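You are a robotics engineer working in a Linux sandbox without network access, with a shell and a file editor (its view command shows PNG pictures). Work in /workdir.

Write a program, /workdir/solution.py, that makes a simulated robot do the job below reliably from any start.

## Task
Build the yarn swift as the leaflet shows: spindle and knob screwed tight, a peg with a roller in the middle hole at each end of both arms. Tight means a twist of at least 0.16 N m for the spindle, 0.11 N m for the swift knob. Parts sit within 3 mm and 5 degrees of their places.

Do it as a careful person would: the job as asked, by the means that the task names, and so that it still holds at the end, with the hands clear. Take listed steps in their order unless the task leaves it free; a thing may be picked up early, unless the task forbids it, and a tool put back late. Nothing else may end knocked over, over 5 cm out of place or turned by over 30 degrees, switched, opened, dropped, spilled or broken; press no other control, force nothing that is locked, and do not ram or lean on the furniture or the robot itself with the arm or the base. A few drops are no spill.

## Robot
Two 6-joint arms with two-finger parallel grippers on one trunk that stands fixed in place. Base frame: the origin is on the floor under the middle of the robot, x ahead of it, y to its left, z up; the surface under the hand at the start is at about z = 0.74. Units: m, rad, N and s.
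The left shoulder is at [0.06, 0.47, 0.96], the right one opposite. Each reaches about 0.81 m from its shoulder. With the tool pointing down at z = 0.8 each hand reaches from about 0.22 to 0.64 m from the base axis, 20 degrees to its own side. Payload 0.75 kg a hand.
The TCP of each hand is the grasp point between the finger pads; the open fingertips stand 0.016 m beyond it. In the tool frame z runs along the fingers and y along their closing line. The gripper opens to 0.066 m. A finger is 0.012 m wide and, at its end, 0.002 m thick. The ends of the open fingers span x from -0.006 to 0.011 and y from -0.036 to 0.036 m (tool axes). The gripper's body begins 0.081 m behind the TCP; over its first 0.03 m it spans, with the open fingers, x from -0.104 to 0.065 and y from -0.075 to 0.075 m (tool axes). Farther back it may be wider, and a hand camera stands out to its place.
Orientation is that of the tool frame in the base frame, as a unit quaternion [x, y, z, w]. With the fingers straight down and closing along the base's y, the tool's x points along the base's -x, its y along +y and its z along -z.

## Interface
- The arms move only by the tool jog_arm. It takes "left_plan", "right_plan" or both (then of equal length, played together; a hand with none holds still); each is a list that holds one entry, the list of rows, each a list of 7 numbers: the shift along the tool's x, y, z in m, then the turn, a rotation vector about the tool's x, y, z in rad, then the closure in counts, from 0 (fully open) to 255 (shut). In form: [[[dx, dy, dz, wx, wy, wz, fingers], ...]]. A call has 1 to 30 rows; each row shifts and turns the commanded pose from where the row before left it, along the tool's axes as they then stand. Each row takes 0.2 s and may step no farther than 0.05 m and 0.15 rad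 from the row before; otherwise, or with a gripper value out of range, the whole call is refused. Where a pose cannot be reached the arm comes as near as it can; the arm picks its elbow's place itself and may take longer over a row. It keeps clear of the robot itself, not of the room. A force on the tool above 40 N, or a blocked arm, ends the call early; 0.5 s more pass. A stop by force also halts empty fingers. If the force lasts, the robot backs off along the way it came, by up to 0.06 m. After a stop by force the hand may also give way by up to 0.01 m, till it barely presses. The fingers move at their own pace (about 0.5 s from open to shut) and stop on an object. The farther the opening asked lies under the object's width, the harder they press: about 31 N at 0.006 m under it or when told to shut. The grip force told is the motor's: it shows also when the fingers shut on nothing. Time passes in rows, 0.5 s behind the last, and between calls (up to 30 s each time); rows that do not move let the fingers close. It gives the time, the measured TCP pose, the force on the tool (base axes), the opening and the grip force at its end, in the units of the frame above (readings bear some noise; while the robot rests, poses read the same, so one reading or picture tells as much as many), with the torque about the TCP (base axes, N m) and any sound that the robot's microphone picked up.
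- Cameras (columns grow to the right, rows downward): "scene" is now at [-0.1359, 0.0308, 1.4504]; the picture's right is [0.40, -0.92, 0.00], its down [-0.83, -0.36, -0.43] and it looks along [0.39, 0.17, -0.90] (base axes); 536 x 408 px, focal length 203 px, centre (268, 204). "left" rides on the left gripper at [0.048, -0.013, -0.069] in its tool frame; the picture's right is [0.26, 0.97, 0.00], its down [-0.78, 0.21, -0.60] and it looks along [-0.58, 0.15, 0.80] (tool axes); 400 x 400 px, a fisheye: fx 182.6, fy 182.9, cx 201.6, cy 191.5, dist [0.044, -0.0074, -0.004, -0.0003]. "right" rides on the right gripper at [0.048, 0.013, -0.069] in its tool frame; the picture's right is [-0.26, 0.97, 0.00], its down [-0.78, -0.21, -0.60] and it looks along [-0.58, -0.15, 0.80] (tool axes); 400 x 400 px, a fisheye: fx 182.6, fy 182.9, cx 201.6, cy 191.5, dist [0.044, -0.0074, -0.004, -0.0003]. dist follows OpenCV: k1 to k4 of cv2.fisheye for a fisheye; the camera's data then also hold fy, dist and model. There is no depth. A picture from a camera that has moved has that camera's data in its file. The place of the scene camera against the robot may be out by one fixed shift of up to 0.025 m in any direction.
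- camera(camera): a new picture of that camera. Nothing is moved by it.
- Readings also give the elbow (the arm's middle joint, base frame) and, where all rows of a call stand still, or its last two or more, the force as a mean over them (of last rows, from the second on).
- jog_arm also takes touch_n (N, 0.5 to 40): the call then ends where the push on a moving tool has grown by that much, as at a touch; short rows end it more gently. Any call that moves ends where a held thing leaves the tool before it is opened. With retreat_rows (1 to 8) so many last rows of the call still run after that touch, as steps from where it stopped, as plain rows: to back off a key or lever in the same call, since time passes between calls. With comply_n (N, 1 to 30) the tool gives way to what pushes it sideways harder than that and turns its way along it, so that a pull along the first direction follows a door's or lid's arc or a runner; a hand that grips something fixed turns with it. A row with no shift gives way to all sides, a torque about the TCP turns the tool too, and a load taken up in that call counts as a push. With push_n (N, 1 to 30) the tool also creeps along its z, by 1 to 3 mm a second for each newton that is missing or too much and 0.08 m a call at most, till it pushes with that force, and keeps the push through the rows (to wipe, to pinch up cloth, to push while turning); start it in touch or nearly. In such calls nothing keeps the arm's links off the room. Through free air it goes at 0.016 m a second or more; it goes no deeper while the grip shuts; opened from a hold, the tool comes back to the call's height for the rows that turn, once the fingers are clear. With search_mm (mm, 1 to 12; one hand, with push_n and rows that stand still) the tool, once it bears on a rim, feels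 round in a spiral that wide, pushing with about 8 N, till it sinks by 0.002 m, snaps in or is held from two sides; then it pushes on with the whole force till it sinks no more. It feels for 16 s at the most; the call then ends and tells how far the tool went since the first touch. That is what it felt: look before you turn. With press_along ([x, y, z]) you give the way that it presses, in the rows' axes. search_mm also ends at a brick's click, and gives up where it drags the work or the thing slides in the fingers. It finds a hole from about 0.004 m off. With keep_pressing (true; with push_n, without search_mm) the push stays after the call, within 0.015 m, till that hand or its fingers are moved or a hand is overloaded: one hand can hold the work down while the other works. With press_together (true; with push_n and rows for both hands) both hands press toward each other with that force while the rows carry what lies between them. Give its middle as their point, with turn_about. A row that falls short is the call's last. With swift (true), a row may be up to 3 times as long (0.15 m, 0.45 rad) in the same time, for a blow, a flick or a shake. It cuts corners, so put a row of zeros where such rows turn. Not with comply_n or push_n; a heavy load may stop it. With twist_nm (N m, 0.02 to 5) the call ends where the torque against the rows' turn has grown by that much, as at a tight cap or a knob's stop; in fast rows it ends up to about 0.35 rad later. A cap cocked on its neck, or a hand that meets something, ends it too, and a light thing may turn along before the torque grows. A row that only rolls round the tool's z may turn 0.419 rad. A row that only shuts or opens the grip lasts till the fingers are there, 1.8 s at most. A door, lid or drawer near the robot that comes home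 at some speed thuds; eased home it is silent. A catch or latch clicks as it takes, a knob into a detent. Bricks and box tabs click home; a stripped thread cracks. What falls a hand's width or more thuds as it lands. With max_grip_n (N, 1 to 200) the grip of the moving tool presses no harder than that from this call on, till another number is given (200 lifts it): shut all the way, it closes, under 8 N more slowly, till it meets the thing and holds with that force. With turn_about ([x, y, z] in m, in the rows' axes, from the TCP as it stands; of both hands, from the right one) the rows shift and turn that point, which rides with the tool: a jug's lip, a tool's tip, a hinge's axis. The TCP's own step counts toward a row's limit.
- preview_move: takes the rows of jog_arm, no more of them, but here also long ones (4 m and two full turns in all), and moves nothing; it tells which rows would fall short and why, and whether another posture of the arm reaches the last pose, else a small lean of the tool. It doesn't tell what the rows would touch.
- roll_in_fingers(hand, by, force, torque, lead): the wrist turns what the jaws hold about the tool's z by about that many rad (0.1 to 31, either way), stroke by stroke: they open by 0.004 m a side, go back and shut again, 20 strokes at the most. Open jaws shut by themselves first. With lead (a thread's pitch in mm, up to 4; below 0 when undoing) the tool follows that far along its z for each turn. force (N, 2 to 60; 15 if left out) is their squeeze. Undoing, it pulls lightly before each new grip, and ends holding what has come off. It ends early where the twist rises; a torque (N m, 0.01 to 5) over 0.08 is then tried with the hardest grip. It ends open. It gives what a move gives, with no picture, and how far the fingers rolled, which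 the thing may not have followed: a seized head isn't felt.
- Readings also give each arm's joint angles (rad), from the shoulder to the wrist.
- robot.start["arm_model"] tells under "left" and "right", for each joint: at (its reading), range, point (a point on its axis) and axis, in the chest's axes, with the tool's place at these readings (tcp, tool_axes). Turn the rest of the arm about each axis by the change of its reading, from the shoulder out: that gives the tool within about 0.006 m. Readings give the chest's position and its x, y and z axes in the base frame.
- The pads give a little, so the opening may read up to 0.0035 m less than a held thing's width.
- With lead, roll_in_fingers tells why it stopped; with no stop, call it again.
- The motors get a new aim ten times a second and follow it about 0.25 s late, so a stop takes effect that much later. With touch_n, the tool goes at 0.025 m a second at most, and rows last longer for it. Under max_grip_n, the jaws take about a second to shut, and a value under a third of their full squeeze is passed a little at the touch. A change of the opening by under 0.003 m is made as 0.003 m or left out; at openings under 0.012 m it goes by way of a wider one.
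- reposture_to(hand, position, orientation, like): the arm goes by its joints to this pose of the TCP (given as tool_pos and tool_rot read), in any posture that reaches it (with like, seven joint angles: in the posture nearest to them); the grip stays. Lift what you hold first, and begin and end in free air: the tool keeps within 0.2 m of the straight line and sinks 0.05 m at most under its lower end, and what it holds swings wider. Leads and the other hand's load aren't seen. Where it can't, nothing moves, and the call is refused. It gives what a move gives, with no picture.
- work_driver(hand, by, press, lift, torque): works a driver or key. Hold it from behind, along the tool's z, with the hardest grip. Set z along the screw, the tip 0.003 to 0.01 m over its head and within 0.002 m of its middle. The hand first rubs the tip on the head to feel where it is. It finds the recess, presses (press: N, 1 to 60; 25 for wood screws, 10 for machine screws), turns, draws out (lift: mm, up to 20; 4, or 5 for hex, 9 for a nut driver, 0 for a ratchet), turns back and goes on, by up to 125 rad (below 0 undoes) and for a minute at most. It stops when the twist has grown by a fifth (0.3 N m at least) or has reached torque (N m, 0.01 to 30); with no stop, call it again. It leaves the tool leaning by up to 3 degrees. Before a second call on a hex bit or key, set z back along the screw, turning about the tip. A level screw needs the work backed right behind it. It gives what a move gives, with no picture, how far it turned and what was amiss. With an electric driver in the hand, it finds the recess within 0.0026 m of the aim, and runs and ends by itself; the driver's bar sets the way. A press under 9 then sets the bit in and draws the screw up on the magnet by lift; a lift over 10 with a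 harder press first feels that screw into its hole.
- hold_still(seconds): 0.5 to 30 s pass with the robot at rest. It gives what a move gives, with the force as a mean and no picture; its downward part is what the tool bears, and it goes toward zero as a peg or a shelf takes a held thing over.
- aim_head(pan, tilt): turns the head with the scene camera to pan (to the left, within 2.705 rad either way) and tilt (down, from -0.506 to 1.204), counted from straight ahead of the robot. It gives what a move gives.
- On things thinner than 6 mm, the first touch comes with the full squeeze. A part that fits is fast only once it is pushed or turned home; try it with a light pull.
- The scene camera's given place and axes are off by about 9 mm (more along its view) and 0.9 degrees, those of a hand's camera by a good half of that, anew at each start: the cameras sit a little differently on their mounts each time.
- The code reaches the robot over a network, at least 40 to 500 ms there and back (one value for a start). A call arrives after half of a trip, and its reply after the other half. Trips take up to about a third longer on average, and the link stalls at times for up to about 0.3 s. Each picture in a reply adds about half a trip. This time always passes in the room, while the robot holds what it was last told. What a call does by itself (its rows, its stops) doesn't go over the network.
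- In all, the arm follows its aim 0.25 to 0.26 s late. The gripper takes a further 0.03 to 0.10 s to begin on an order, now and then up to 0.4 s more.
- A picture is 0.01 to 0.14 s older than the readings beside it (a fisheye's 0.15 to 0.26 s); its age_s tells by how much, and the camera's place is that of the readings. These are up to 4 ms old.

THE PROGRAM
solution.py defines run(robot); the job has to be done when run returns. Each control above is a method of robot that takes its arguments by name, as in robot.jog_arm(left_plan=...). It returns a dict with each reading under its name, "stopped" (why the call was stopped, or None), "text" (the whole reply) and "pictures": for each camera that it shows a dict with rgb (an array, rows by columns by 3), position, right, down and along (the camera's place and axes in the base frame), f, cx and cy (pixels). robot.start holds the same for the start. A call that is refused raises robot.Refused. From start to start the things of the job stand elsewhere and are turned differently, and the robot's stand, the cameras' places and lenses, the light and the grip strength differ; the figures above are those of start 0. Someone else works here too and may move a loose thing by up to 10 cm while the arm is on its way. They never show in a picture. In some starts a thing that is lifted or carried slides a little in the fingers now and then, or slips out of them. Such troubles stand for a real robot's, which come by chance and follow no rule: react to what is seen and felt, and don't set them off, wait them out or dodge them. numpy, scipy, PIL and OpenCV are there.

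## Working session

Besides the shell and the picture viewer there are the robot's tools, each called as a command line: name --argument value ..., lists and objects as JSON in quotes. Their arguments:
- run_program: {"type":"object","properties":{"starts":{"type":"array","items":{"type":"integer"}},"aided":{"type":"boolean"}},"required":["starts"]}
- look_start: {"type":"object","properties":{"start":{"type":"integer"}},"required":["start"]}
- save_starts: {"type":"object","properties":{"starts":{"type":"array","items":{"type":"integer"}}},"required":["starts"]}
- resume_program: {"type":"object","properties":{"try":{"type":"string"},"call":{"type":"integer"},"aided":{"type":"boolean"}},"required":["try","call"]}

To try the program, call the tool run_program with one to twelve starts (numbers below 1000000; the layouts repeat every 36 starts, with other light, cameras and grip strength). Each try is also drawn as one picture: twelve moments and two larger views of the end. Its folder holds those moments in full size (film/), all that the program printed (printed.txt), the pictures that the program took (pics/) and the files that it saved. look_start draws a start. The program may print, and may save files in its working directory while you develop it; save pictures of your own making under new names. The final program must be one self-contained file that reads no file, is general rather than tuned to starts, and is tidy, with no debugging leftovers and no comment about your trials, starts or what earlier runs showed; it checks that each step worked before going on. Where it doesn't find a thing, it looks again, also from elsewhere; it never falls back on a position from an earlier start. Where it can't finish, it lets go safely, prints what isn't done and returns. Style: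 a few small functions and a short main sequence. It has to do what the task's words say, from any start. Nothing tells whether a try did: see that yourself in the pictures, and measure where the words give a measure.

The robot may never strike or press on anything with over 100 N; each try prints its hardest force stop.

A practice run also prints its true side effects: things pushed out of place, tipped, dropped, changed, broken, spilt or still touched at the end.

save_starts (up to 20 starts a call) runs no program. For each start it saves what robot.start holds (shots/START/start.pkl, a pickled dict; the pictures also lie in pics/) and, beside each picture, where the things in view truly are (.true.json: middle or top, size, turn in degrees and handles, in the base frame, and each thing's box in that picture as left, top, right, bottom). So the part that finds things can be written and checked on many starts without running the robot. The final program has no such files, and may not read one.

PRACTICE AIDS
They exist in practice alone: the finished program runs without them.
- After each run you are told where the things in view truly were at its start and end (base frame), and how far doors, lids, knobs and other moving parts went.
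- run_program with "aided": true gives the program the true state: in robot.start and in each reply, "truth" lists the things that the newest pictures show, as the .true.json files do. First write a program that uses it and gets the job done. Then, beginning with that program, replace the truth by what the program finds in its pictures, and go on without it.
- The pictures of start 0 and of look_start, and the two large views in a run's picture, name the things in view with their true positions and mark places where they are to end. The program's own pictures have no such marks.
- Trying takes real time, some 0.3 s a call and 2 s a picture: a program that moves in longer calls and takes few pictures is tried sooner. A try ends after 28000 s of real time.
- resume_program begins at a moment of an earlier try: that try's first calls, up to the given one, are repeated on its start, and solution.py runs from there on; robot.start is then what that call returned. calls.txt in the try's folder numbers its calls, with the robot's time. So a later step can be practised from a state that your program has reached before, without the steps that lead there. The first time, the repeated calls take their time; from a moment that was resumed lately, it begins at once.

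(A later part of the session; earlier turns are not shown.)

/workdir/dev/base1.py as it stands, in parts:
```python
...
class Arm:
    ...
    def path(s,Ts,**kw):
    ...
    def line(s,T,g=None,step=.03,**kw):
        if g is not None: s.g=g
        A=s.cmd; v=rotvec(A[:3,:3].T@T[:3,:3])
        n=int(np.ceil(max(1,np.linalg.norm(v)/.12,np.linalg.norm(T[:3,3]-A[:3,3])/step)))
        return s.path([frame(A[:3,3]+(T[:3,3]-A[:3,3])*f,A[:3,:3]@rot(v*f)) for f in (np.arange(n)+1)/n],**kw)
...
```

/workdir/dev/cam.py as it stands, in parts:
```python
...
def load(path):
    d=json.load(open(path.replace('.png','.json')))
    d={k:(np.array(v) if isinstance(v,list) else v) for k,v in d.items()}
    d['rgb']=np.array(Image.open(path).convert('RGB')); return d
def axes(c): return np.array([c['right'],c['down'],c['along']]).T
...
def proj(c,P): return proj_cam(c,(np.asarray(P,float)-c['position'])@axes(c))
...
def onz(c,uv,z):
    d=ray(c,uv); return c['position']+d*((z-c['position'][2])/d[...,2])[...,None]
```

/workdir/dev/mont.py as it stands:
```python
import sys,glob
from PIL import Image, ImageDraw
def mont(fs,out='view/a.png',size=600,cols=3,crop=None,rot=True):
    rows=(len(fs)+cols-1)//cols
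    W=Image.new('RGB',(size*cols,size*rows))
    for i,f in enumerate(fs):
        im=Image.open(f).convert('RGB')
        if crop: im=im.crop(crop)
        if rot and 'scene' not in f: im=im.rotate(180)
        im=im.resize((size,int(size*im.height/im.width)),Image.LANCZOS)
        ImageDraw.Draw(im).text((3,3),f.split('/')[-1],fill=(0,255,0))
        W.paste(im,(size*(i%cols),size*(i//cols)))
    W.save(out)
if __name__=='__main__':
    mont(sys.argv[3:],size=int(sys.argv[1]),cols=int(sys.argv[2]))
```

View /workdir/view/a.png

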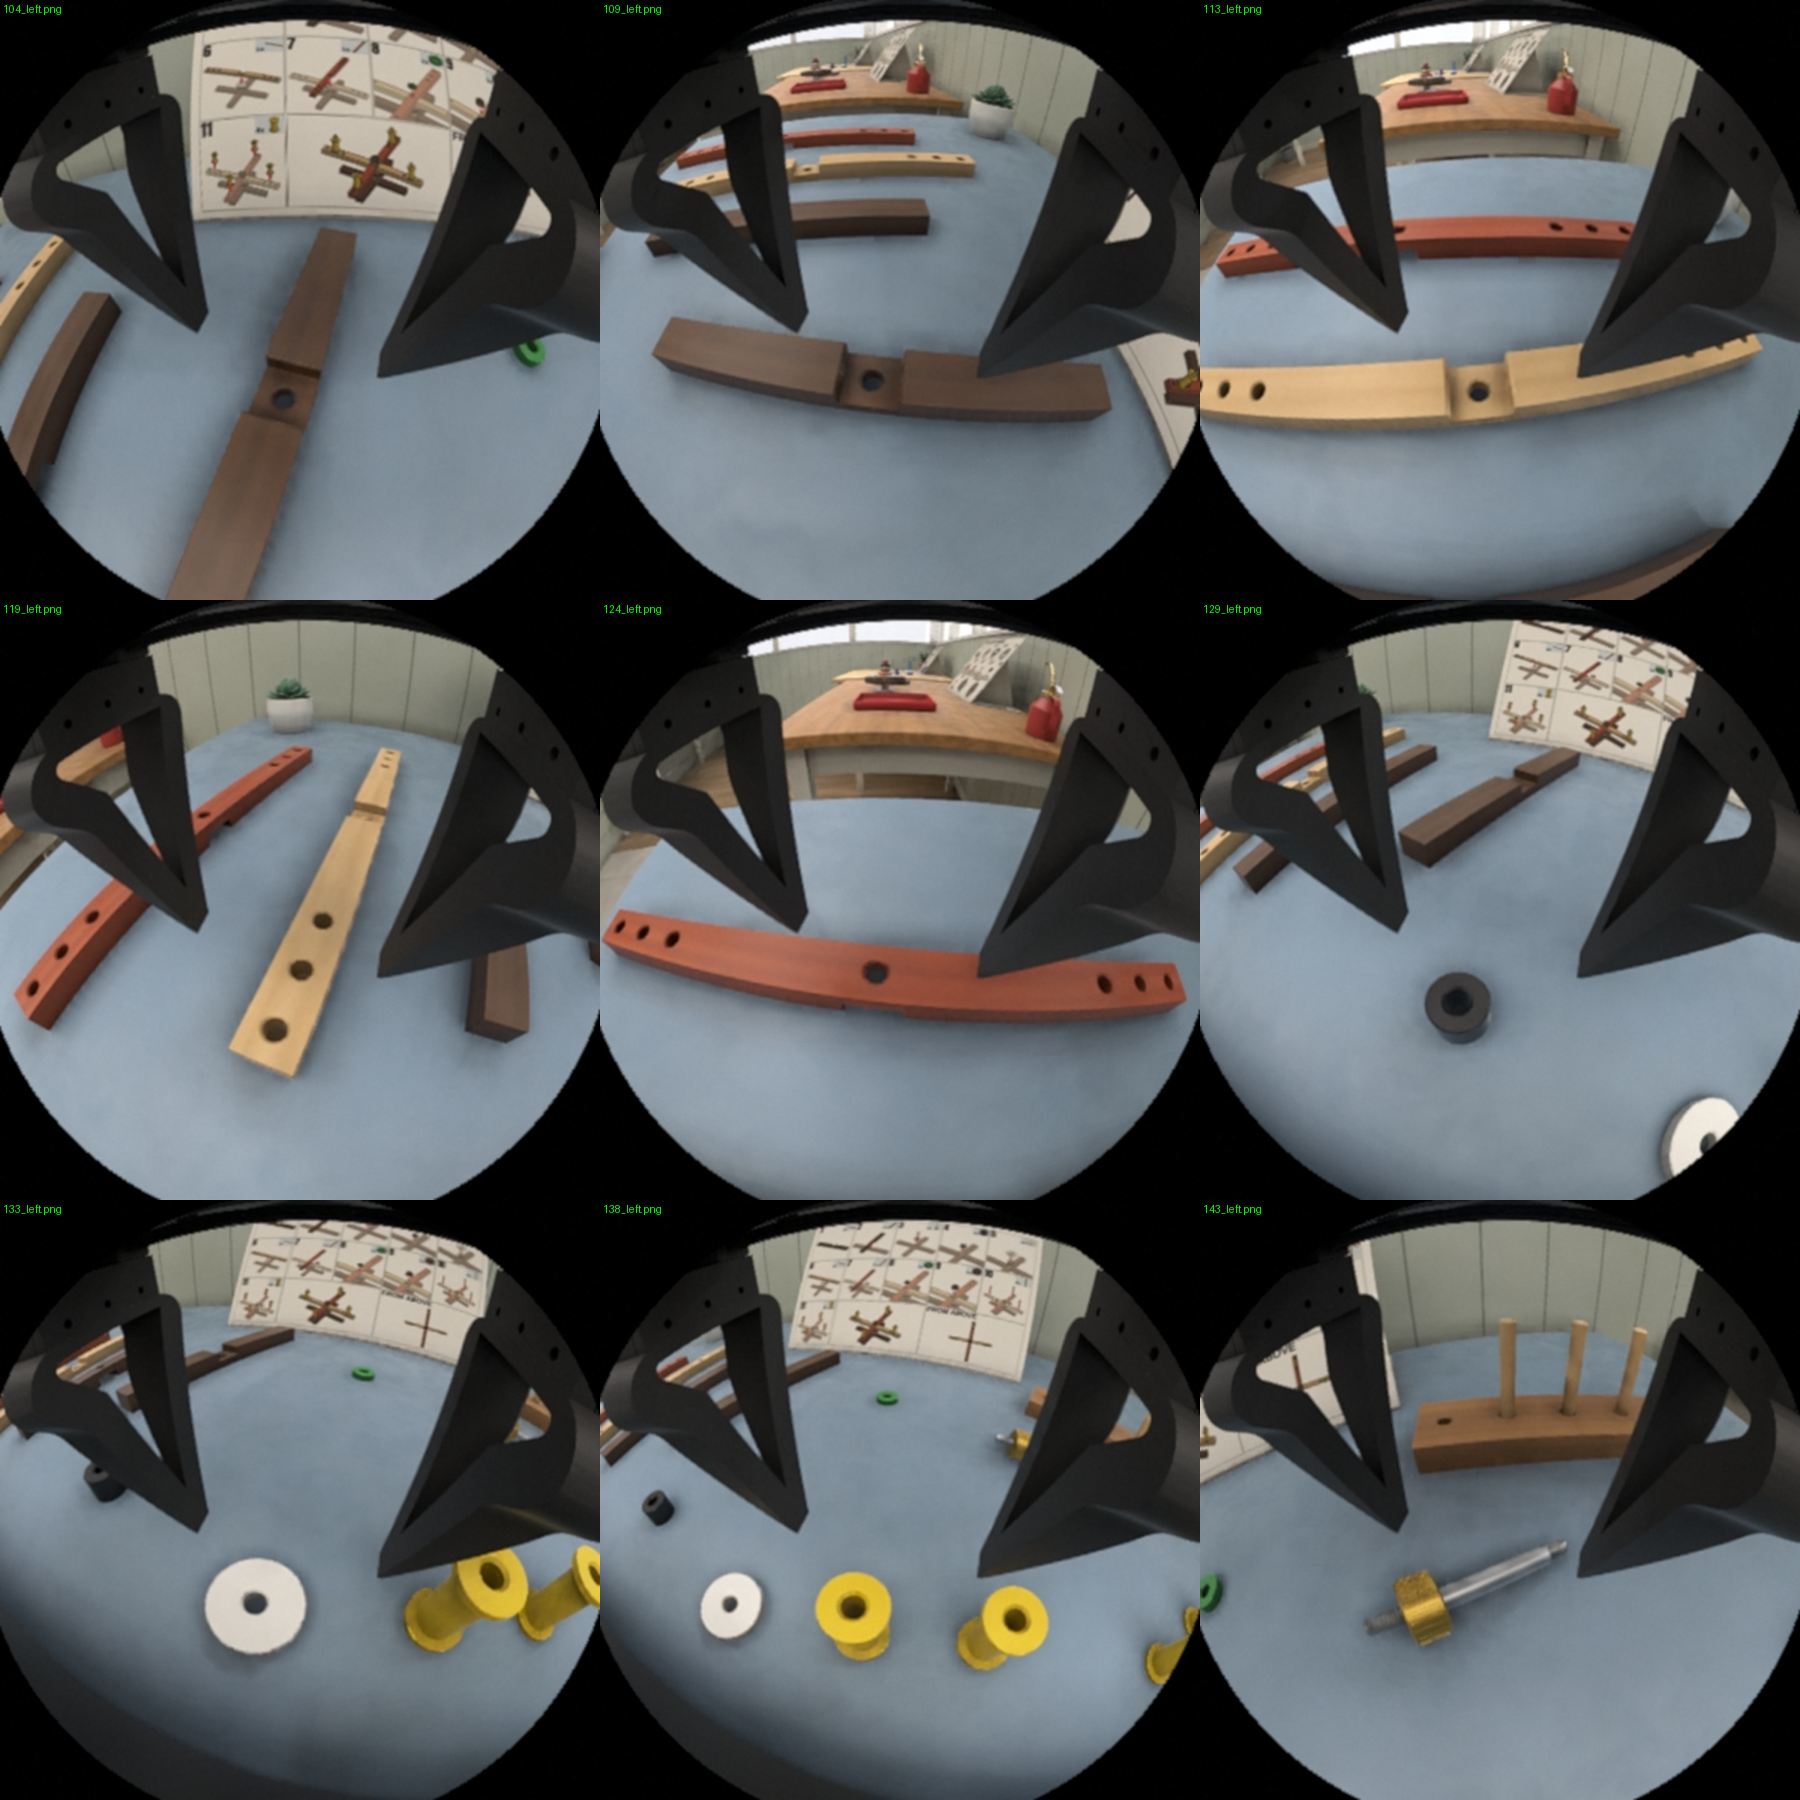

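```bash
cd /workdir; ls runs/006_start0/pics/*.png | tr '\n' ' '; python3 - <<'E'
from PIL import Image
import glob
P='runs/006_start0/pics/'
R=sorted(glob.glob(P+'*right.png'))[1:]; L=sorted(glob.glob(P+'*left.png'))[1:]
items=[(L[1],(130,200,230,300)),(L[2],(130,200,230,300)),(L[3],(140,205,240,305)),(L[5],(120,220,220,320)),(L[7],(130,230,230,330)),(L[8],(100,190,250,340)),(L[9],(90,170,270,350)),(L[10],(120,220,220,320)),(R[1],(160,200,300,340)),(R[2],(0,0,400,400)),(R[3],(0,0,400,400)),(R[-1],(0,0,400,400))]
W=Image.new('RGB',(1800,1350))
for i,(f,c) in enumerate(items):
    W.paste(Image.open(f).rotate(180).crop(c).resize((450,450),Image.BICUBIC),(450*(i%4),450*(i//4)))
W.save('view/a.png')
E
```

```text
runs/006_start0/pics/000_left.png runs/006_start0/pics/000_right.png runs/006_start0/pics/000_scene.png runs/006_start0/pics/104_left.png runs/006_start0/pics/109_left.png runs/006_start0/pics/113_left.png runs/006_start0/pics/119_left.png runs/006_start0/pics/124_left.png runs/006_start0/pics/129_left.png runs/006_start0/pics/133_left.png runs/006_start0/pics/138_left.png runs/006_start0/pics/143_left.png runs/006_start0/pics/147_left.png runs/006_start0/pics/152_left.png runs/006_start0/pics/156_right.png runs/006_start0/pics/158_right.png runs/006_start0/pics/161_right.png runs/006_start0/pics/164_right.png runs/006_start0/pics/167_right.png runs/006_start0/pics/170_right.png runs/006_start0/pics/173_right.png runs/006_start0/pics/177_right.png 
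```

View /workdir/view/a.png

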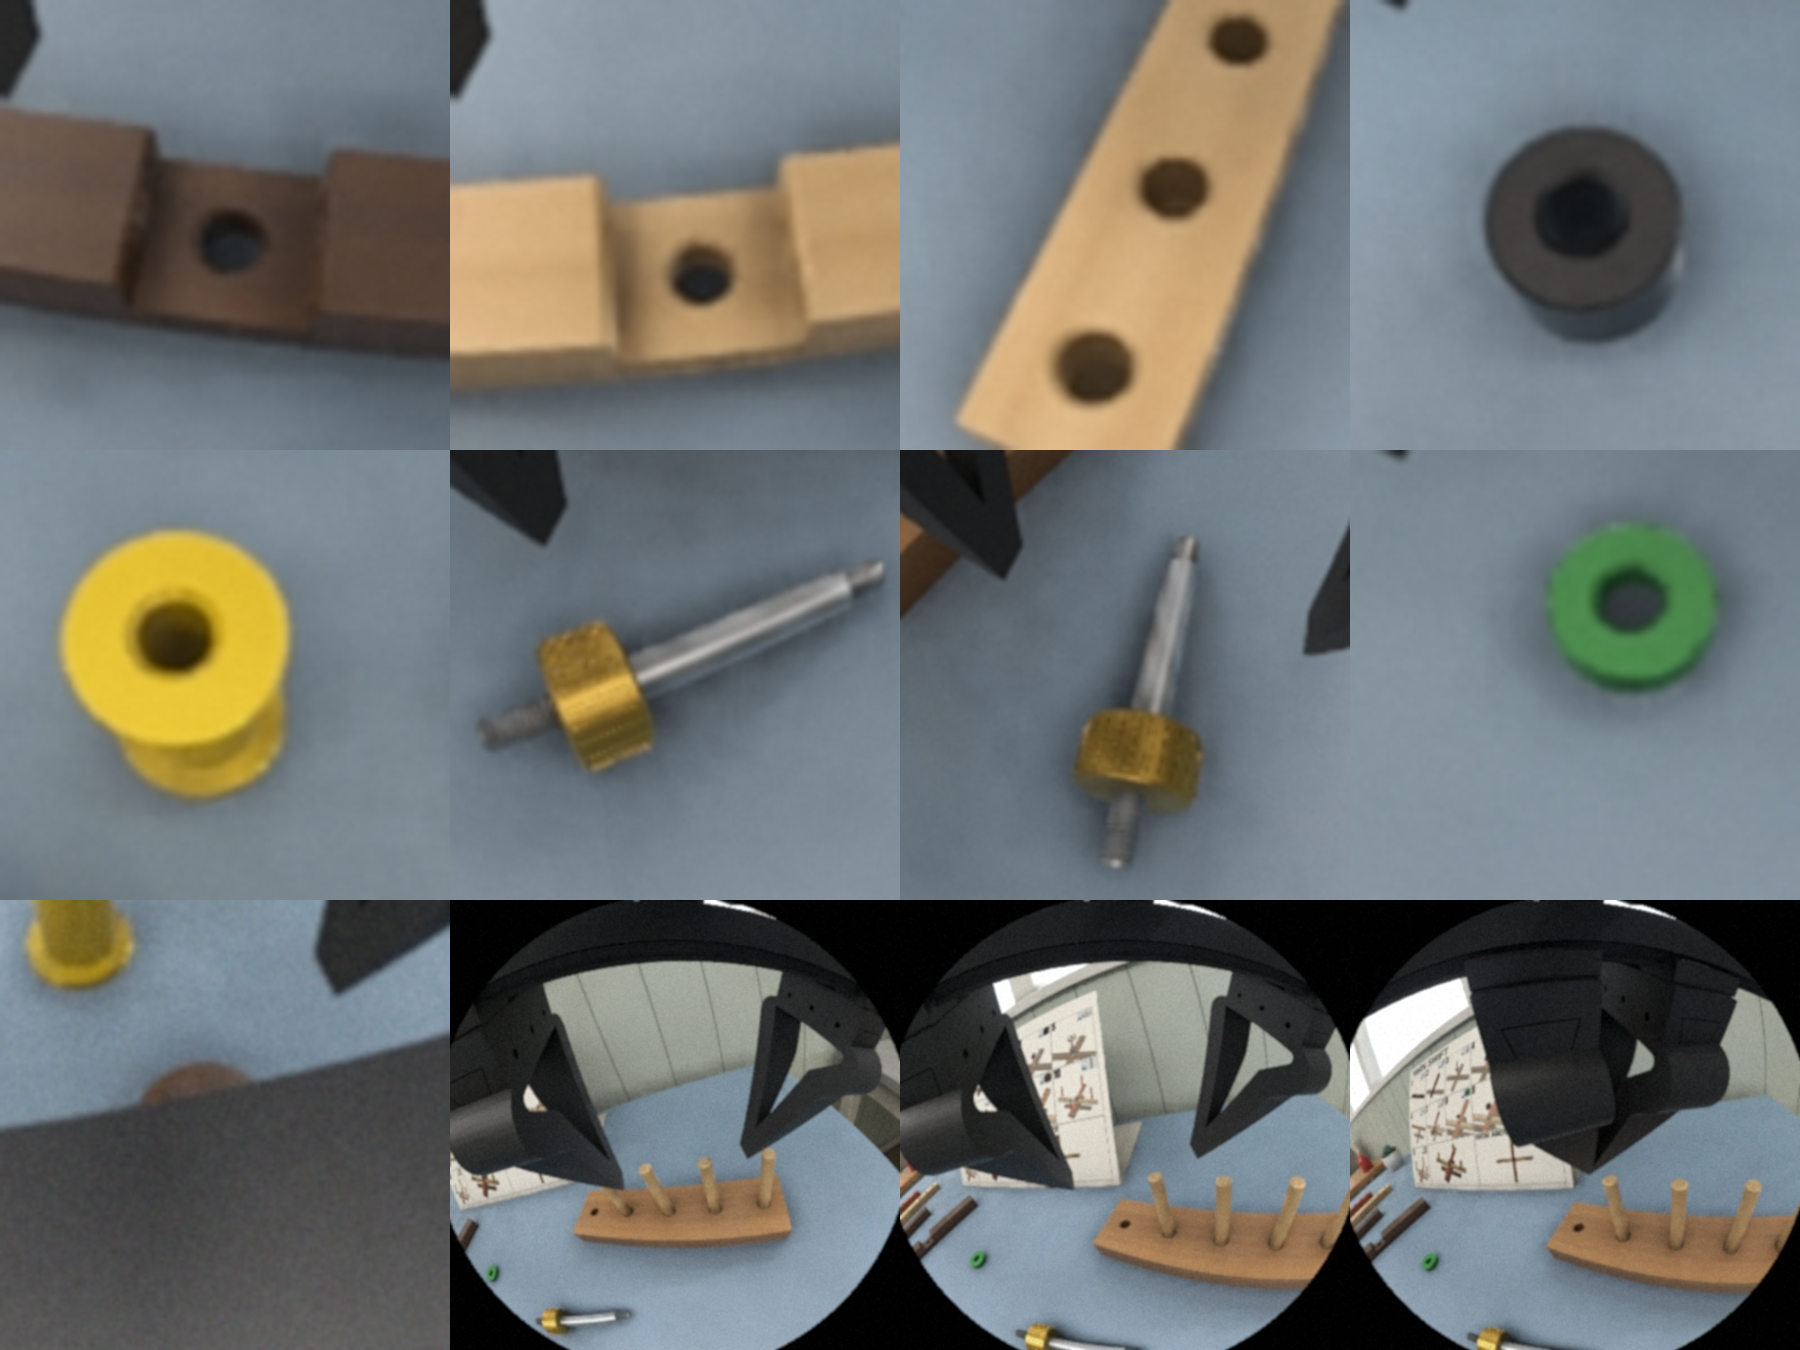

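```bash
cd /workdir; cat >> dev/cam.py <<'E'
def readlog(d):
    out=[]
    with open(d+'/log.pkl','rb') as f:
        while True:
            try: out.append(pickle.load(f))
            except EOFError: break
    return out
E
python3 - <<'E'
import sys; sys.path.insert(0,'dev')
from cam import *
np.set_printoptions(precision=4,suppress=True)
log=readlog('runs/006_start0')
for i,(n,kw,r) in enumerate(log):
    if i>128 and i<137: print(i,n,r.get('right_tool_pos'),r.get('right_contact_force'),r.get('t'),[ (k,v['position']) for k,v in r.get('pictures',{}).items()])
print(log[133][2]['text'])
from mont import *
P='runs/006_start0/pics/'
mont([P+'156_right.png',P+'158_right.png',P+'133_left.png','runs/005_start0/pics/'+sorted(glob.glob('runs/005_start0/pics/*right.png'))[-1].split('/')[-1],sorted(glob.glob('runs/005_start0/pics/*right.png'))[-2],'shots/0/pics/000_right.png'],size=600,rot=False)
E
```

```text
129 jog_arm [0.3497, -0.2996, 0.9481] [4.2, 2.1, -0.1] 138.0 []
130 camera None None None [('left', array([0.4628, 0.2073, 0.8636]))]
131 jog_arm [0.3497, -0.2996, 0.9481] [3.8, 2.4, 0.5] 141.8 []
132 jog_arm [0.2512, -0.0895, 0.8838] [-2.1, -4.4, 0.2] 145.0 []
133 camera None None None [('right', array([ 0.2166, -0.1245,  0.9528]))]
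134 jog_arm [0.2152, -0.0824, 0.8077] [0.9, 0.5, 1.4] 147.5 []
135 camera None None None [('right', array([ 0.166 , -0.0716,  0.876 ]))]
136 jog_arm [0.2486, -0.089, 0.8715] [-1.2, -0.5, -2.7] 148.8 []
taken
```

View /workdir/view/a.png

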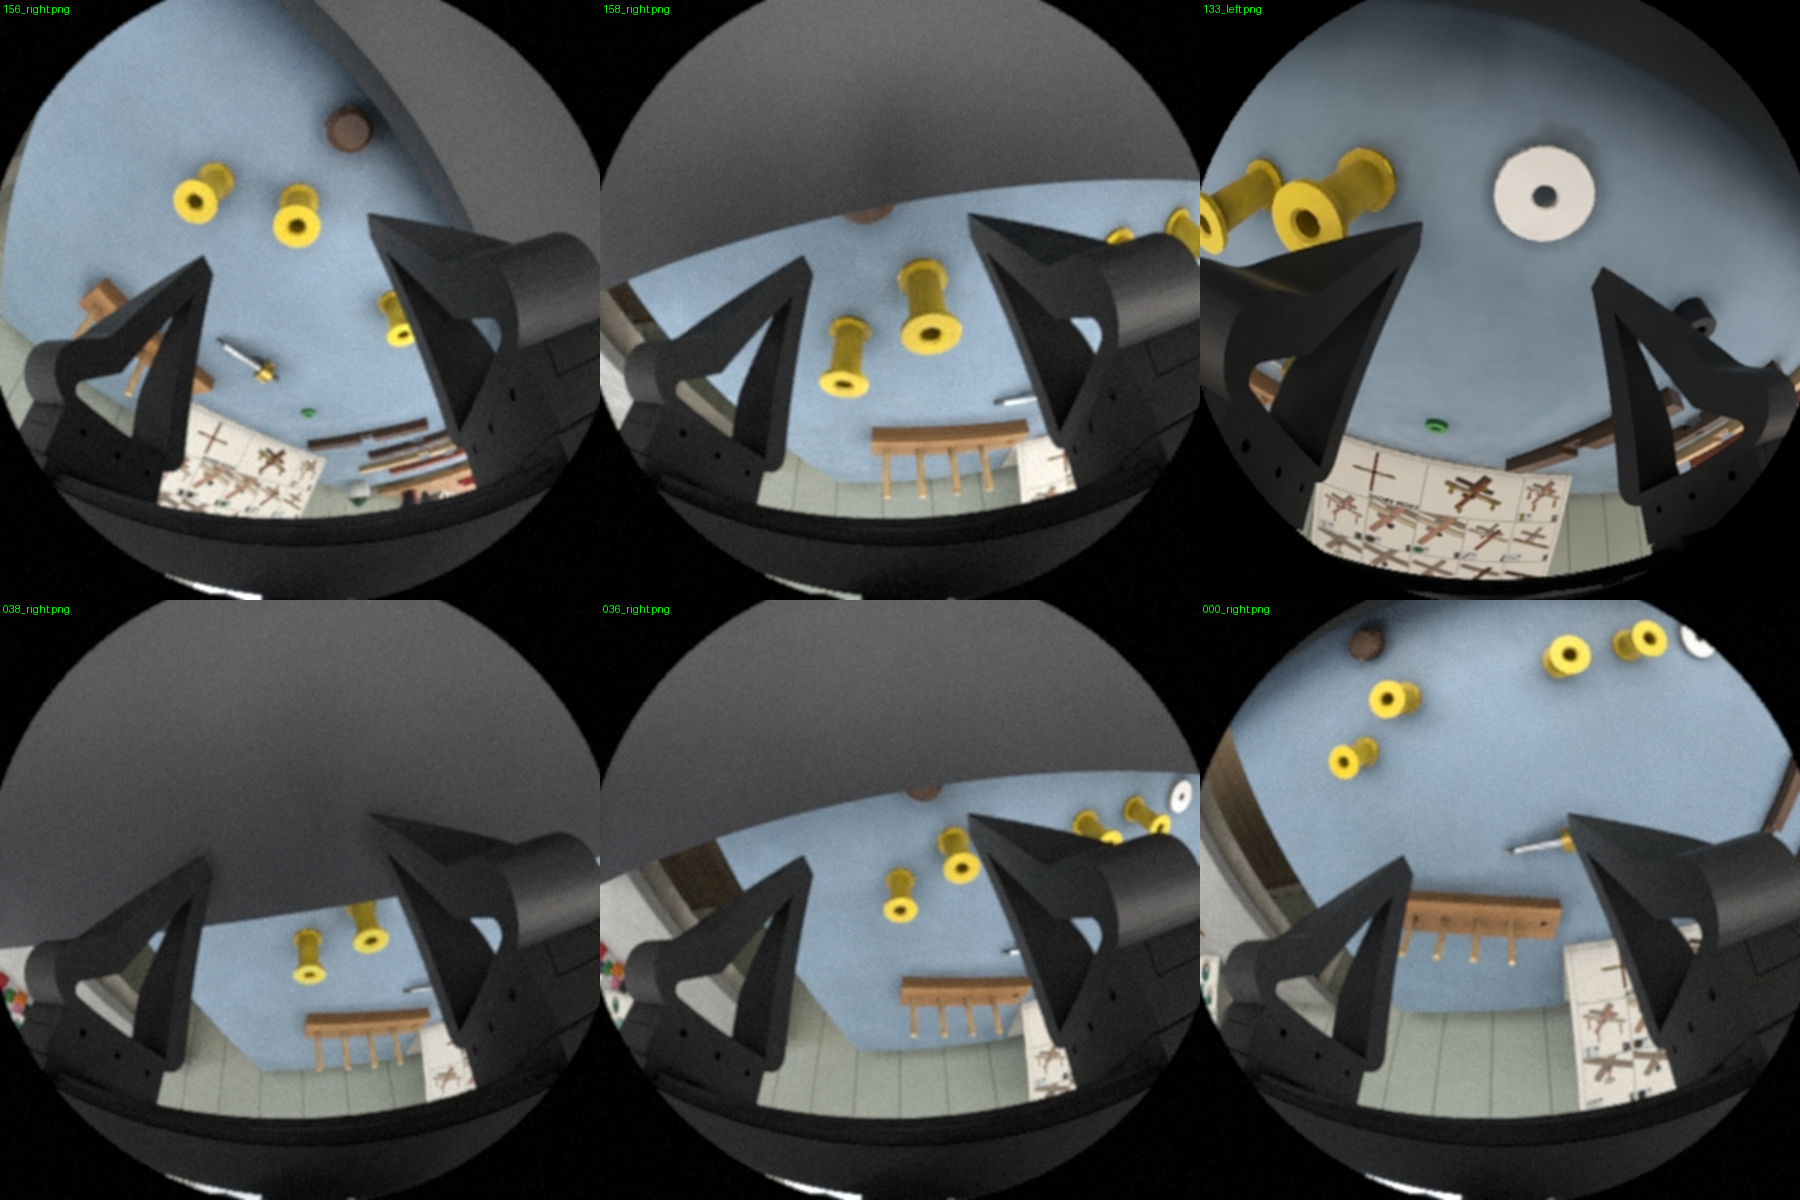

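View /workdir/runs/006_start0/film.png

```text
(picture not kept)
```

```bash
cd /workdir; python3 - <<'E'
import sys; sys.path.insert(0,'dev')
from cam import *
np.set_printoptions(precision=4,suppress=True)
obs=[('runs/006_start0/pics/156_right.png',[(325,0),(425,125)]),('runs/006_start0/pics/156_right.png',[(300,30),(385,120)]),('runs/006_start0/pics/158_right.png',[(100,255),(240,213),(500,180)]),('runs/005_start0/pics/036_right.png',[(120,238),(320,185),(500,172)]),('runs/005_start0/pics/038_right.png',[(230,323),(390,297)]),('runs/006_start0/pics/133_left.png',[(400,40),(540,150)])]
for f,pts in obs:
    c=load(f); print(f,c['position'])
    for z in (.78,.8,.82,.83,.84): print(z,onz(c,np.array(pts)/1.5,z)[:,0])
for s in (0,2,3,6,11,13):
    c=load(f'shots/{s}/pics/000_scene.png')
    pts={0:[(163,152),(402,240),(80,250)],2:[(1222-1072,176),(1527-1072,259),(1135-1072,284)],3:[(137,645-408),(415,701-408)],6:[(140,1033-816),(412,1098-816)],11:[(1228-1072,1408-1224),(1495-1072,1444-1224)],13:[(615-536,197),(980-536,221)]}[s]
    print(s,onz(c,pts,.83).ravel())
E
```

```text
runs/006_start0/pics/156_right.png [ 0.2166 -0.1245  0.9528]
0.78 [0.1603 0.1669]
0.8 [0.1669 0.1726]
0.82 [0.1734 0.1784]
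0.83 [0.1766 0.1813]
0.84 [0.1799 0.1842]
runs/006_start0/pics/156_right.png [ 0.2166 -0.1245  0.9528]
0.78 [0.1842 0.1855]
0.8 [0.188  0.1891]
0.82 [0.1917 0.1927]
0.83 [0.1936 0.1945]
0.84 [0.1955 0.1963]
runs/006_start0/pics/158_right.png [ 0.166  -0.0716  0.876 ]
0.78 [0.1937 0.1972 0.2053]
0.8 [0.1879 0.1907 0.1971]
0.82 [0.1821 0.1842 0.1889]
0.83 [0.1793 0.181  0.1849]
0.84 [0.1764 0.1777 0.1808]
runs/005_start0/pics/036_right.png [ 0.1343 -0.1034  0.9744]
0.78 [0.1819 0.1888 0.2003]
0.8 [0.177  0.1832 0.1935]
0.82 [0.1721 0.1776 0.1867]
0.83 [0.1697 0.1748 0.1833]
0.84 [0.1672 0.172  0.1799]
runs/005_start0/pics/038_right.png [ 0.0831 -0.1047  0.9337]
0.78 [0.2154 0.2204]
0.8 [0.1982 0.2026]
0.82 [0.181  0.1847]
0.83 [0.1724 0.1758]
0.84 [0.1638 0.1668]
runs/006_start0/pics/133_left.png [0.209  0.2239 0.8621]
0.78 [0.1823 0.19  ]
0.8 [0.1888 0.1946]
0.82 [0.1953 0.1992]
0.83 [0.1986 0.2016]
0.84 [0.2018 0.2039]
0 [ 0.1785  0.6075  0.83    0.1869 -0.2854  0.83   -0.2355  0.6134  0.83  ]
2 [ 0.1449  0.5695  0.83    0.2079 -0.4104  0.83   -0.238   0.5785  0.83  ]
3 [ 0.1521  0.5212  0.83    0.1714 -0.3267  0.83  ]
6 [ 0.2297  0.6099  0.83    0.2181 -0.3443  0.83  ]
11 [ 0.181   0.4476  0.83    0.1717 -0.448   0.83  ]
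13 [ 0.1711  0.6236  0.83    0.2279 -0.4516  0.83  ]
```

```bash
cd /workdir; python3 - <<'E'
from PIL import Image, ImageDraw
import numpy as np
P='runs/006_start0/pics/'
fs=[P+'164_right.png',P+'170_right.png',P+'173_right.png',P+'133_left.png']
W=Image.new('RGB',(1800,1400))
for i,f in enumerate(fs):
    a=np.array(Image.open(f).convert('RGB'))/255.
    a=(np.clip(a*2.2,0,1)**0.7*255).astype(np.uint8)
    x0,y0=50,120
    im=Image.fromarray(a).crop((x0,y0,x0+300,y0+233)).resize((900,699),Image.BICUBIC)
    d=ImageDraw.Draw(im)
    for x in range(50,351,50): d.line([((x-x0+.5)*3,0),((x-x0+.5)*3,10)],fill=(255,0,0)); d.text(((x-x0)*3,12),str(x),fill=(255,0,0))
    for y in range(150,351,50): d.line([(0,(y-y0+.5)*3),(10,(y-y0+.5)*3)],fill=(255,0,0)); d.text((12,(y-y0)*3),str(y),fill=(255,0,0))
    W.paste(im,(900*(i%2),700*(i//2)))
W.save('view/a.png')
E
```

```text
(no output)
```

View /workdir/view/a.png

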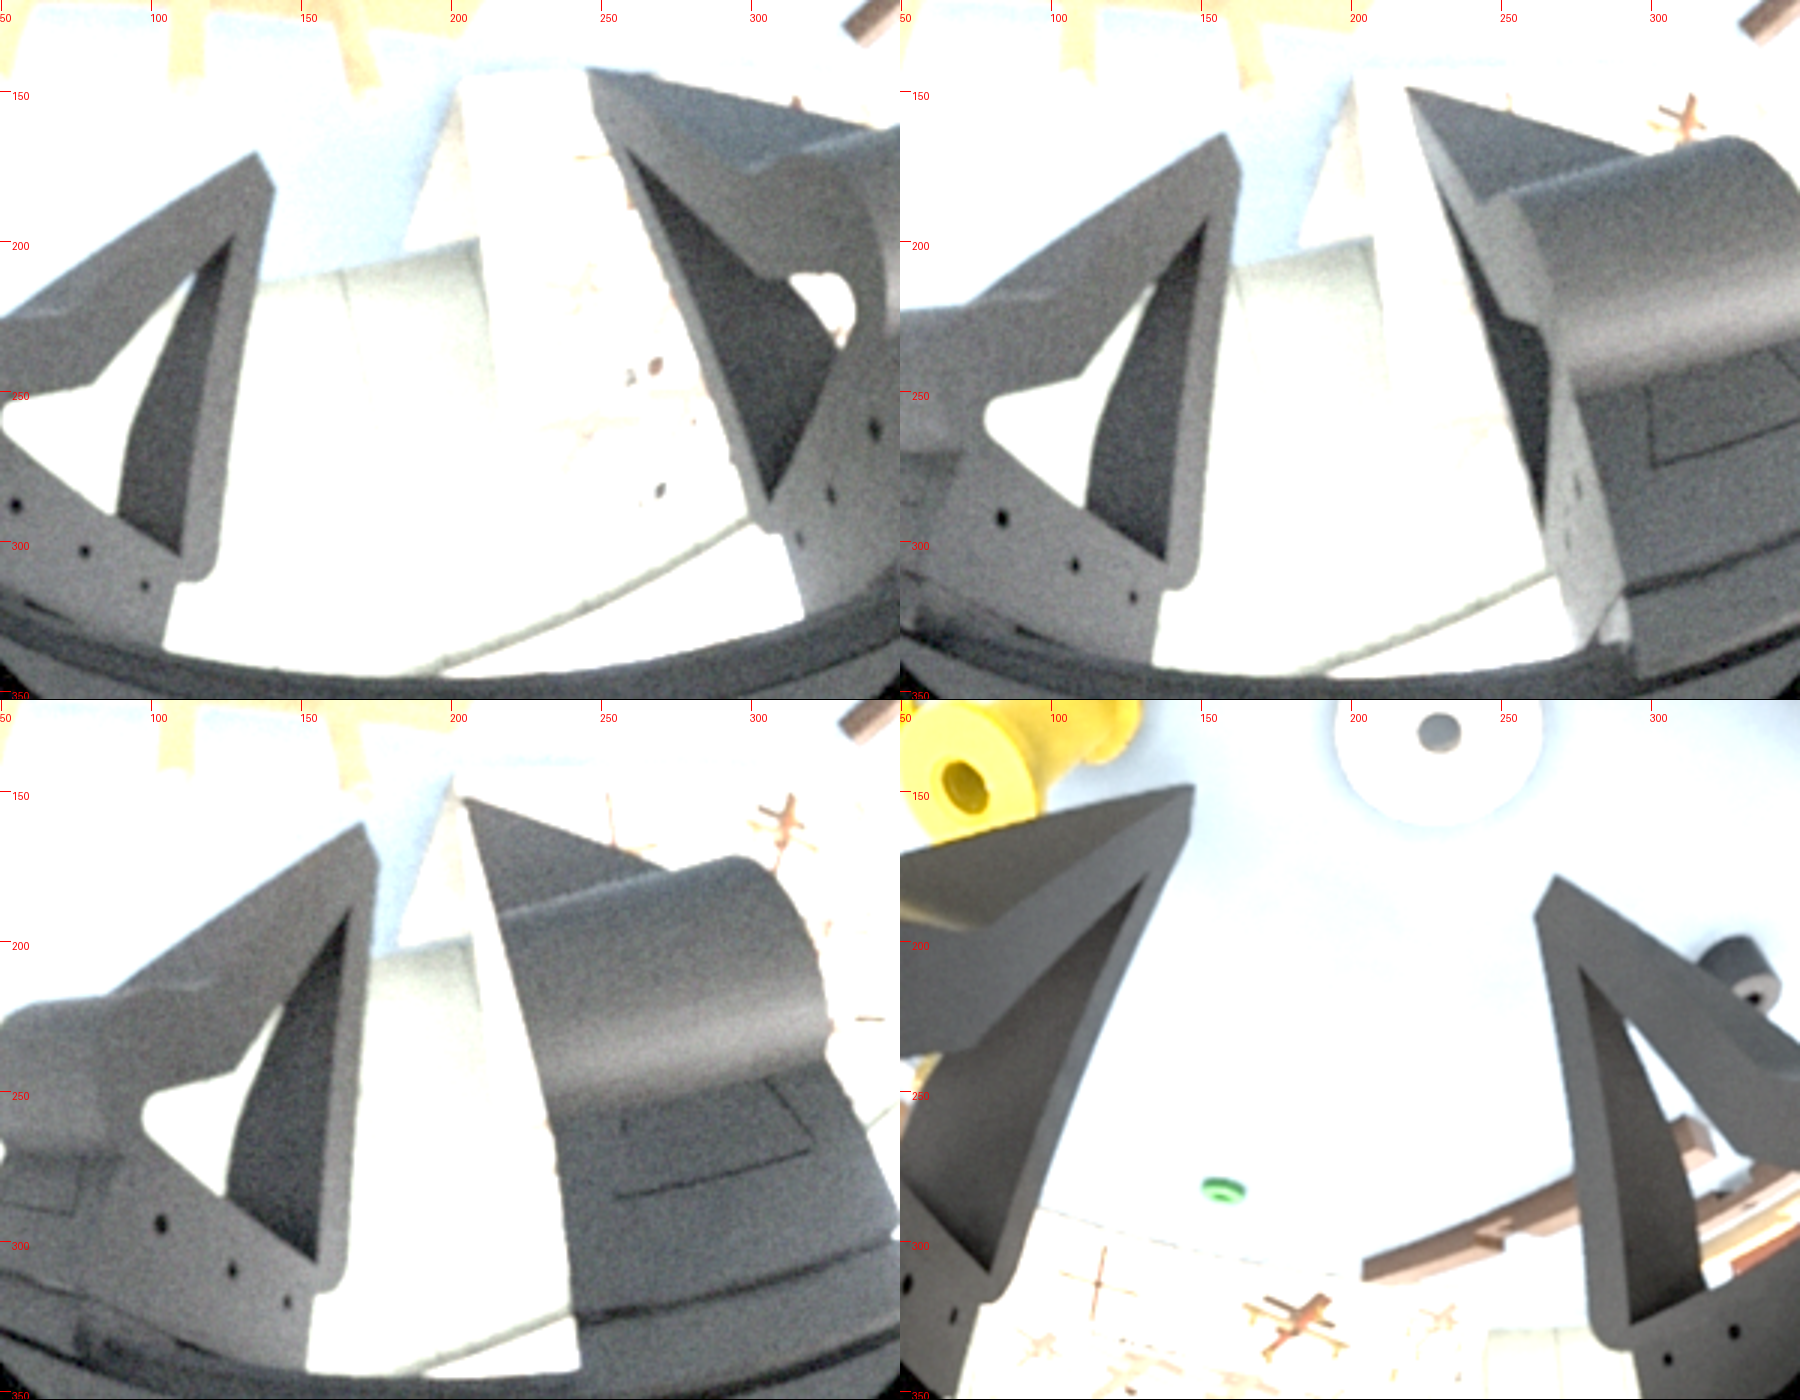

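```bash
cd /workdir; python3 - <<'E'
import sys; sys.path.insert(0,'dev')
from cam import *
from scipy.spatial.transform import Rotation as Rot
np.set_printoptions(precision=4,suppress=True,linewidth=170)
for h in ('left','right'):
    M=[];ims=[]
    for s in range(36):
        st=pickle.load(open(f'shots/{s}/start.pkl','rb'))
        c=st['pictures'][h]; R=Rot.from_quat(st[h+'_tool_rot']).as_matrix()
        M.append(np.r_[R.T@(c['position']-st[h+'_tool_pos']),(R.T@axes(c)).T.ravel()]); ims.append(c['rgb'])
    M=np.array(M); print(h,M.mean(0),M.std(0),sep='\n')
    W=Image.new('RGB',(1800,810))
    for s in range(36): W.paste(Image.fromarray(ims[s]).crop((100,110,300,245)).resize((200,135)),(200*(s%9),135*(s//9)))
    m=np.mean([np.array(i,float).max(2)<60 for i in ims],0)
    W.paste(Image.fromarray((m*255).astype(np.uint8)).crop((100,110,300,245)).resize((400,270)),(0,540))
    W.save(f'view/{h}.png')
log=readlog('runs/006_start0'); last=None
for n,kw,r in log:
    if n=='camera':
        h=kw['camera']; c=r['pictures'][h]; R=Rot.from_quat(last[h+'_tool_rot']).as_matrix()
        print(h,np.r_[R.T@(c['position']-last[h+'_tool_pos']),(R.T@axes(c)).T.ravel()],c['age_s'])
    else: last=r
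E
```

```text
left
[ 0.0459 -0.0137 -0.0698  0.2565  0.9665  0.     -0.7754  0.2058 -0.597  -0.577   0.1531  0.8022]
[0.0002 0.0001 0.0002 0.0007 0.0002 0.001  0.0007 0.0007 0.0009 0.0008 0.001  0.0006]
right
[ 0.0479  0.0119 -0.0689 -0.2563  0.9666 -0.0005 -0.7755 -0.2059 -0.5969 -0.577  -0.1526  0.8024]
[0.0004 0.0002 0.0006 0.0011 0.0003 0.0011 0.0008 0.0011 0.0011 0.001  0.0012 0.0008]
left [ 0.0458 -0.0136 -0.0695  0.2568  0.9664 -0.0005 -0.7738  0.2052 -0.5994 -0.5791  0.1544  0.8004] 0.212
left [ 0.0457 -0.0135 -0.0695  0.2553  0.9669 -0.0004 -0.7757  0.2046 -0.5971 -0.5772  0.1529  0.8022] 0.228
left [ 0.0457 -0.0133 -0.0696  0.2549  0.9669  0.001  -0.7758  0.2052 -0.5966 -0.5772  0.1513  0.8025] 0.221
left [ 0.0459 -0.0137 -0.0695  0.2572  0.9663 -0.0005 -0.7742  0.2059 -0.5987 -0.5784  0.1543  0.801 ] 0.203
left [ 0.0461 -0.0135 -0.0693  0.2566  0.9666  0.0014 -0.775   0.2067 -0.5973 -0.5775  0.1522  0.802 ] 0.218
left [ 0.0457 -0.0138 -0.0692  0.2562  0.9665  0.     -0.7752  0.2056 -0.5973 -0.5774  0.153   0.802 ] 0.201
left [ 0.0461 -0.0135 -0.0701  0.2568  0.9665 -0.0011 -0.7754  0.2053 -0.5973 -0.5769  0.1543  0.8021] 0.218
left [ 0.0459 -0.0139 -0.0693  0.2572  0.9664  0.     -0.7743  0.2061 -0.5985 -0.5783  0.1539  0.8012] 0.197
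left [ 0.0459 -0.0137 -0.0691  0.2558  0.9667 -0.0004 -0.7743  0.2046 -0.5988 -0.5788  0.1534  0.8009] 0.222
left [ 0.0459 -0.0136 -0.0694  0.2572  0.9664 -0.0018 -0.7748  0.2051 -0.598  -0.5776  0.1553  0.8014] 0.2
left [ 0.0461 -0.0134 -0.0696  0.2567  0.9666  0.0005 -0.774   0.2058 -0.5988 -0.5789  0.1533  0.801 ] 0.225
right [ 0.0476  0.0121 -0.0691 -0.2548  0.967   0.0017 -0.7748 -0.2032 -0.5987 -0.5785 -0.1539  0.8011] 0.176
right [ 0.0482  0.0122 -0.0688 -0.2568  0.9664 -0.0005 -0.7744 -0.2061 -0.5983 -0.5784 -0.1534  0.8014] 0.203
right [ 0.0478  0.0121 -0.0692 -0.2559  0.9667 -0.0018 -0.7754 -0.2063 -0.5968 -0.5773 -0.1513  0.8024] 0.199
right [ 0.048   0.012  -0.069  -0.2552  0.9669 -0.0011 -0.7741 -0.205  -0.5989 -0.5794 -0.152   0.8008] 0.194
right [ 0.0483  0.0122 -0.0689 -0.2554  0.9668 -0.0003 -0.774  -0.2047 -0.5991 -0.5793 -0.1527  0.8007] 0.198
right [ 0.0481  0.012  -0.0688 -0.2544  0.9671 -0.0011 -0.7746 -0.2044 -0.5986 -0.579  -0.1513  0.8011] 0.178
right [ 0.0478  0.012  -0.0688 -0.2557  0.9667 -0.0009 -0.7749 -0.2055 -0.5977 -0.578  -0.1522  0.8017] 0.195
right [ 0.048   0.012  -0.0692 -0.2565  0.9665  0.0005 -0.7744 -0.2051 -0.5986 -0.5784 -0.1539  0.8011] 0.175
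```

View /workdir/view/left.png

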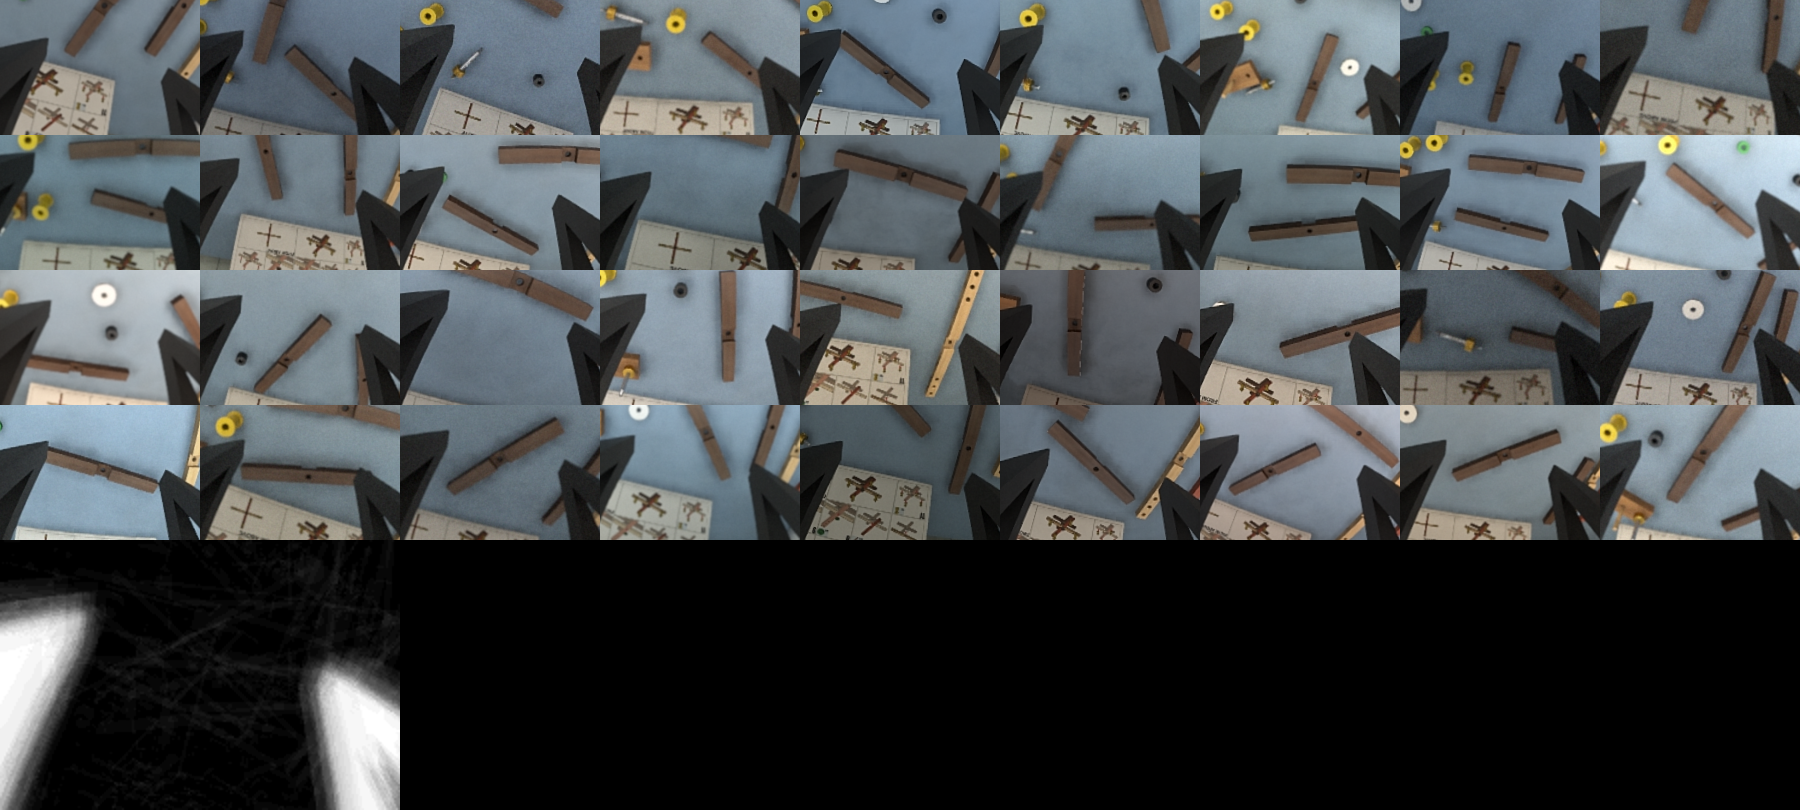

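```bash
cd /workdir; python3 - <<'E'
import sys; sys.path.insert(0,'dev')
from cam import *
from PIL import ImageDraw
np.set_printoptions(precision=4,suppress=True,linewidth=170)
def mount(h):
    s=1 if h=='left' else -1
    return dict(position=np.array([.0459,-.0137,-.0696] if s>0 else [.048,.012,-.069]),right=np.array([.2564*s,.9666,0]),down=np.array([-.7752,.2057*s,-.5973]),along=np.array([-.5773,.153*s,.802]))
xs=np.arange(-40,50,.2)/1000; zs=np.arange(-90,30,.2)/1000
X,Z=np.meshgrid(xs,zs)
tiles=[]
for h in ('left','right'):
  for y in (-.033,.033):
    acc=0
    for s in range(36):
        c=load(f'shots/{s}/pics/000_{h}.png'); c.update(mount(h))
        uv=proj(c,np.stack([X,X*0+y,Z],-1)).astype(np.float32)
        g=c['rgb'].astype(np.float32).mean(2); g/=np.median(g[60:130,150:250])
        acc=acc+cv2.remap(g,uv[...,0],uv[...,1],cv2.INTER_LINEAR)/36
    tiles.append(np.clip(acc,0,1)**.6*255)
for f,h,w in [('164','right',.066),('170','right',.035)]:
  for y in (-w/2,w/2):
    c=load(f'runs/006_start0/pics/{f}_{h}.png'); c.update(mount(h))
    uv=proj(c,np.stack([X,X*0+y,Z],-1)).astype(np.float32)
    tiles.append(np.clip(cv2.remap(c['rgb'].astype(np.float32).mean(2),uv[...,0],uv[...,1],cv2.INTER_LINEAR)/130,0,1)**.6*255)
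W=Image.new('RGB',(1800,1200))
for i,t in enumerate(tiles):
    im=Image.fromarray(t.astype(np.uint8)).convert('RGB'); d=ImageDraw.Draw(im)
    for x in range(-40,50,10): d.line([((x+40)*5,0),((x+40)*5,600)],fill=(255,0,0) if x==0 else (120,120,200)); d.text(((x+40)*5+2,0),str(x),fill=(255,0,0))
    for z in range(-90,30,10): d.line([(0,(z+90)*5),(450,(z+90)*5)],fill=(255,0,0) if z==0 else (120,120,200)); d.text((2,(z+90)*5),str(z),fill=(255,0,0))
    W.paste(im,(450*(i%4),600*(i//4)))
W.save('view/a.png')
E
```

```text
(no output)
```

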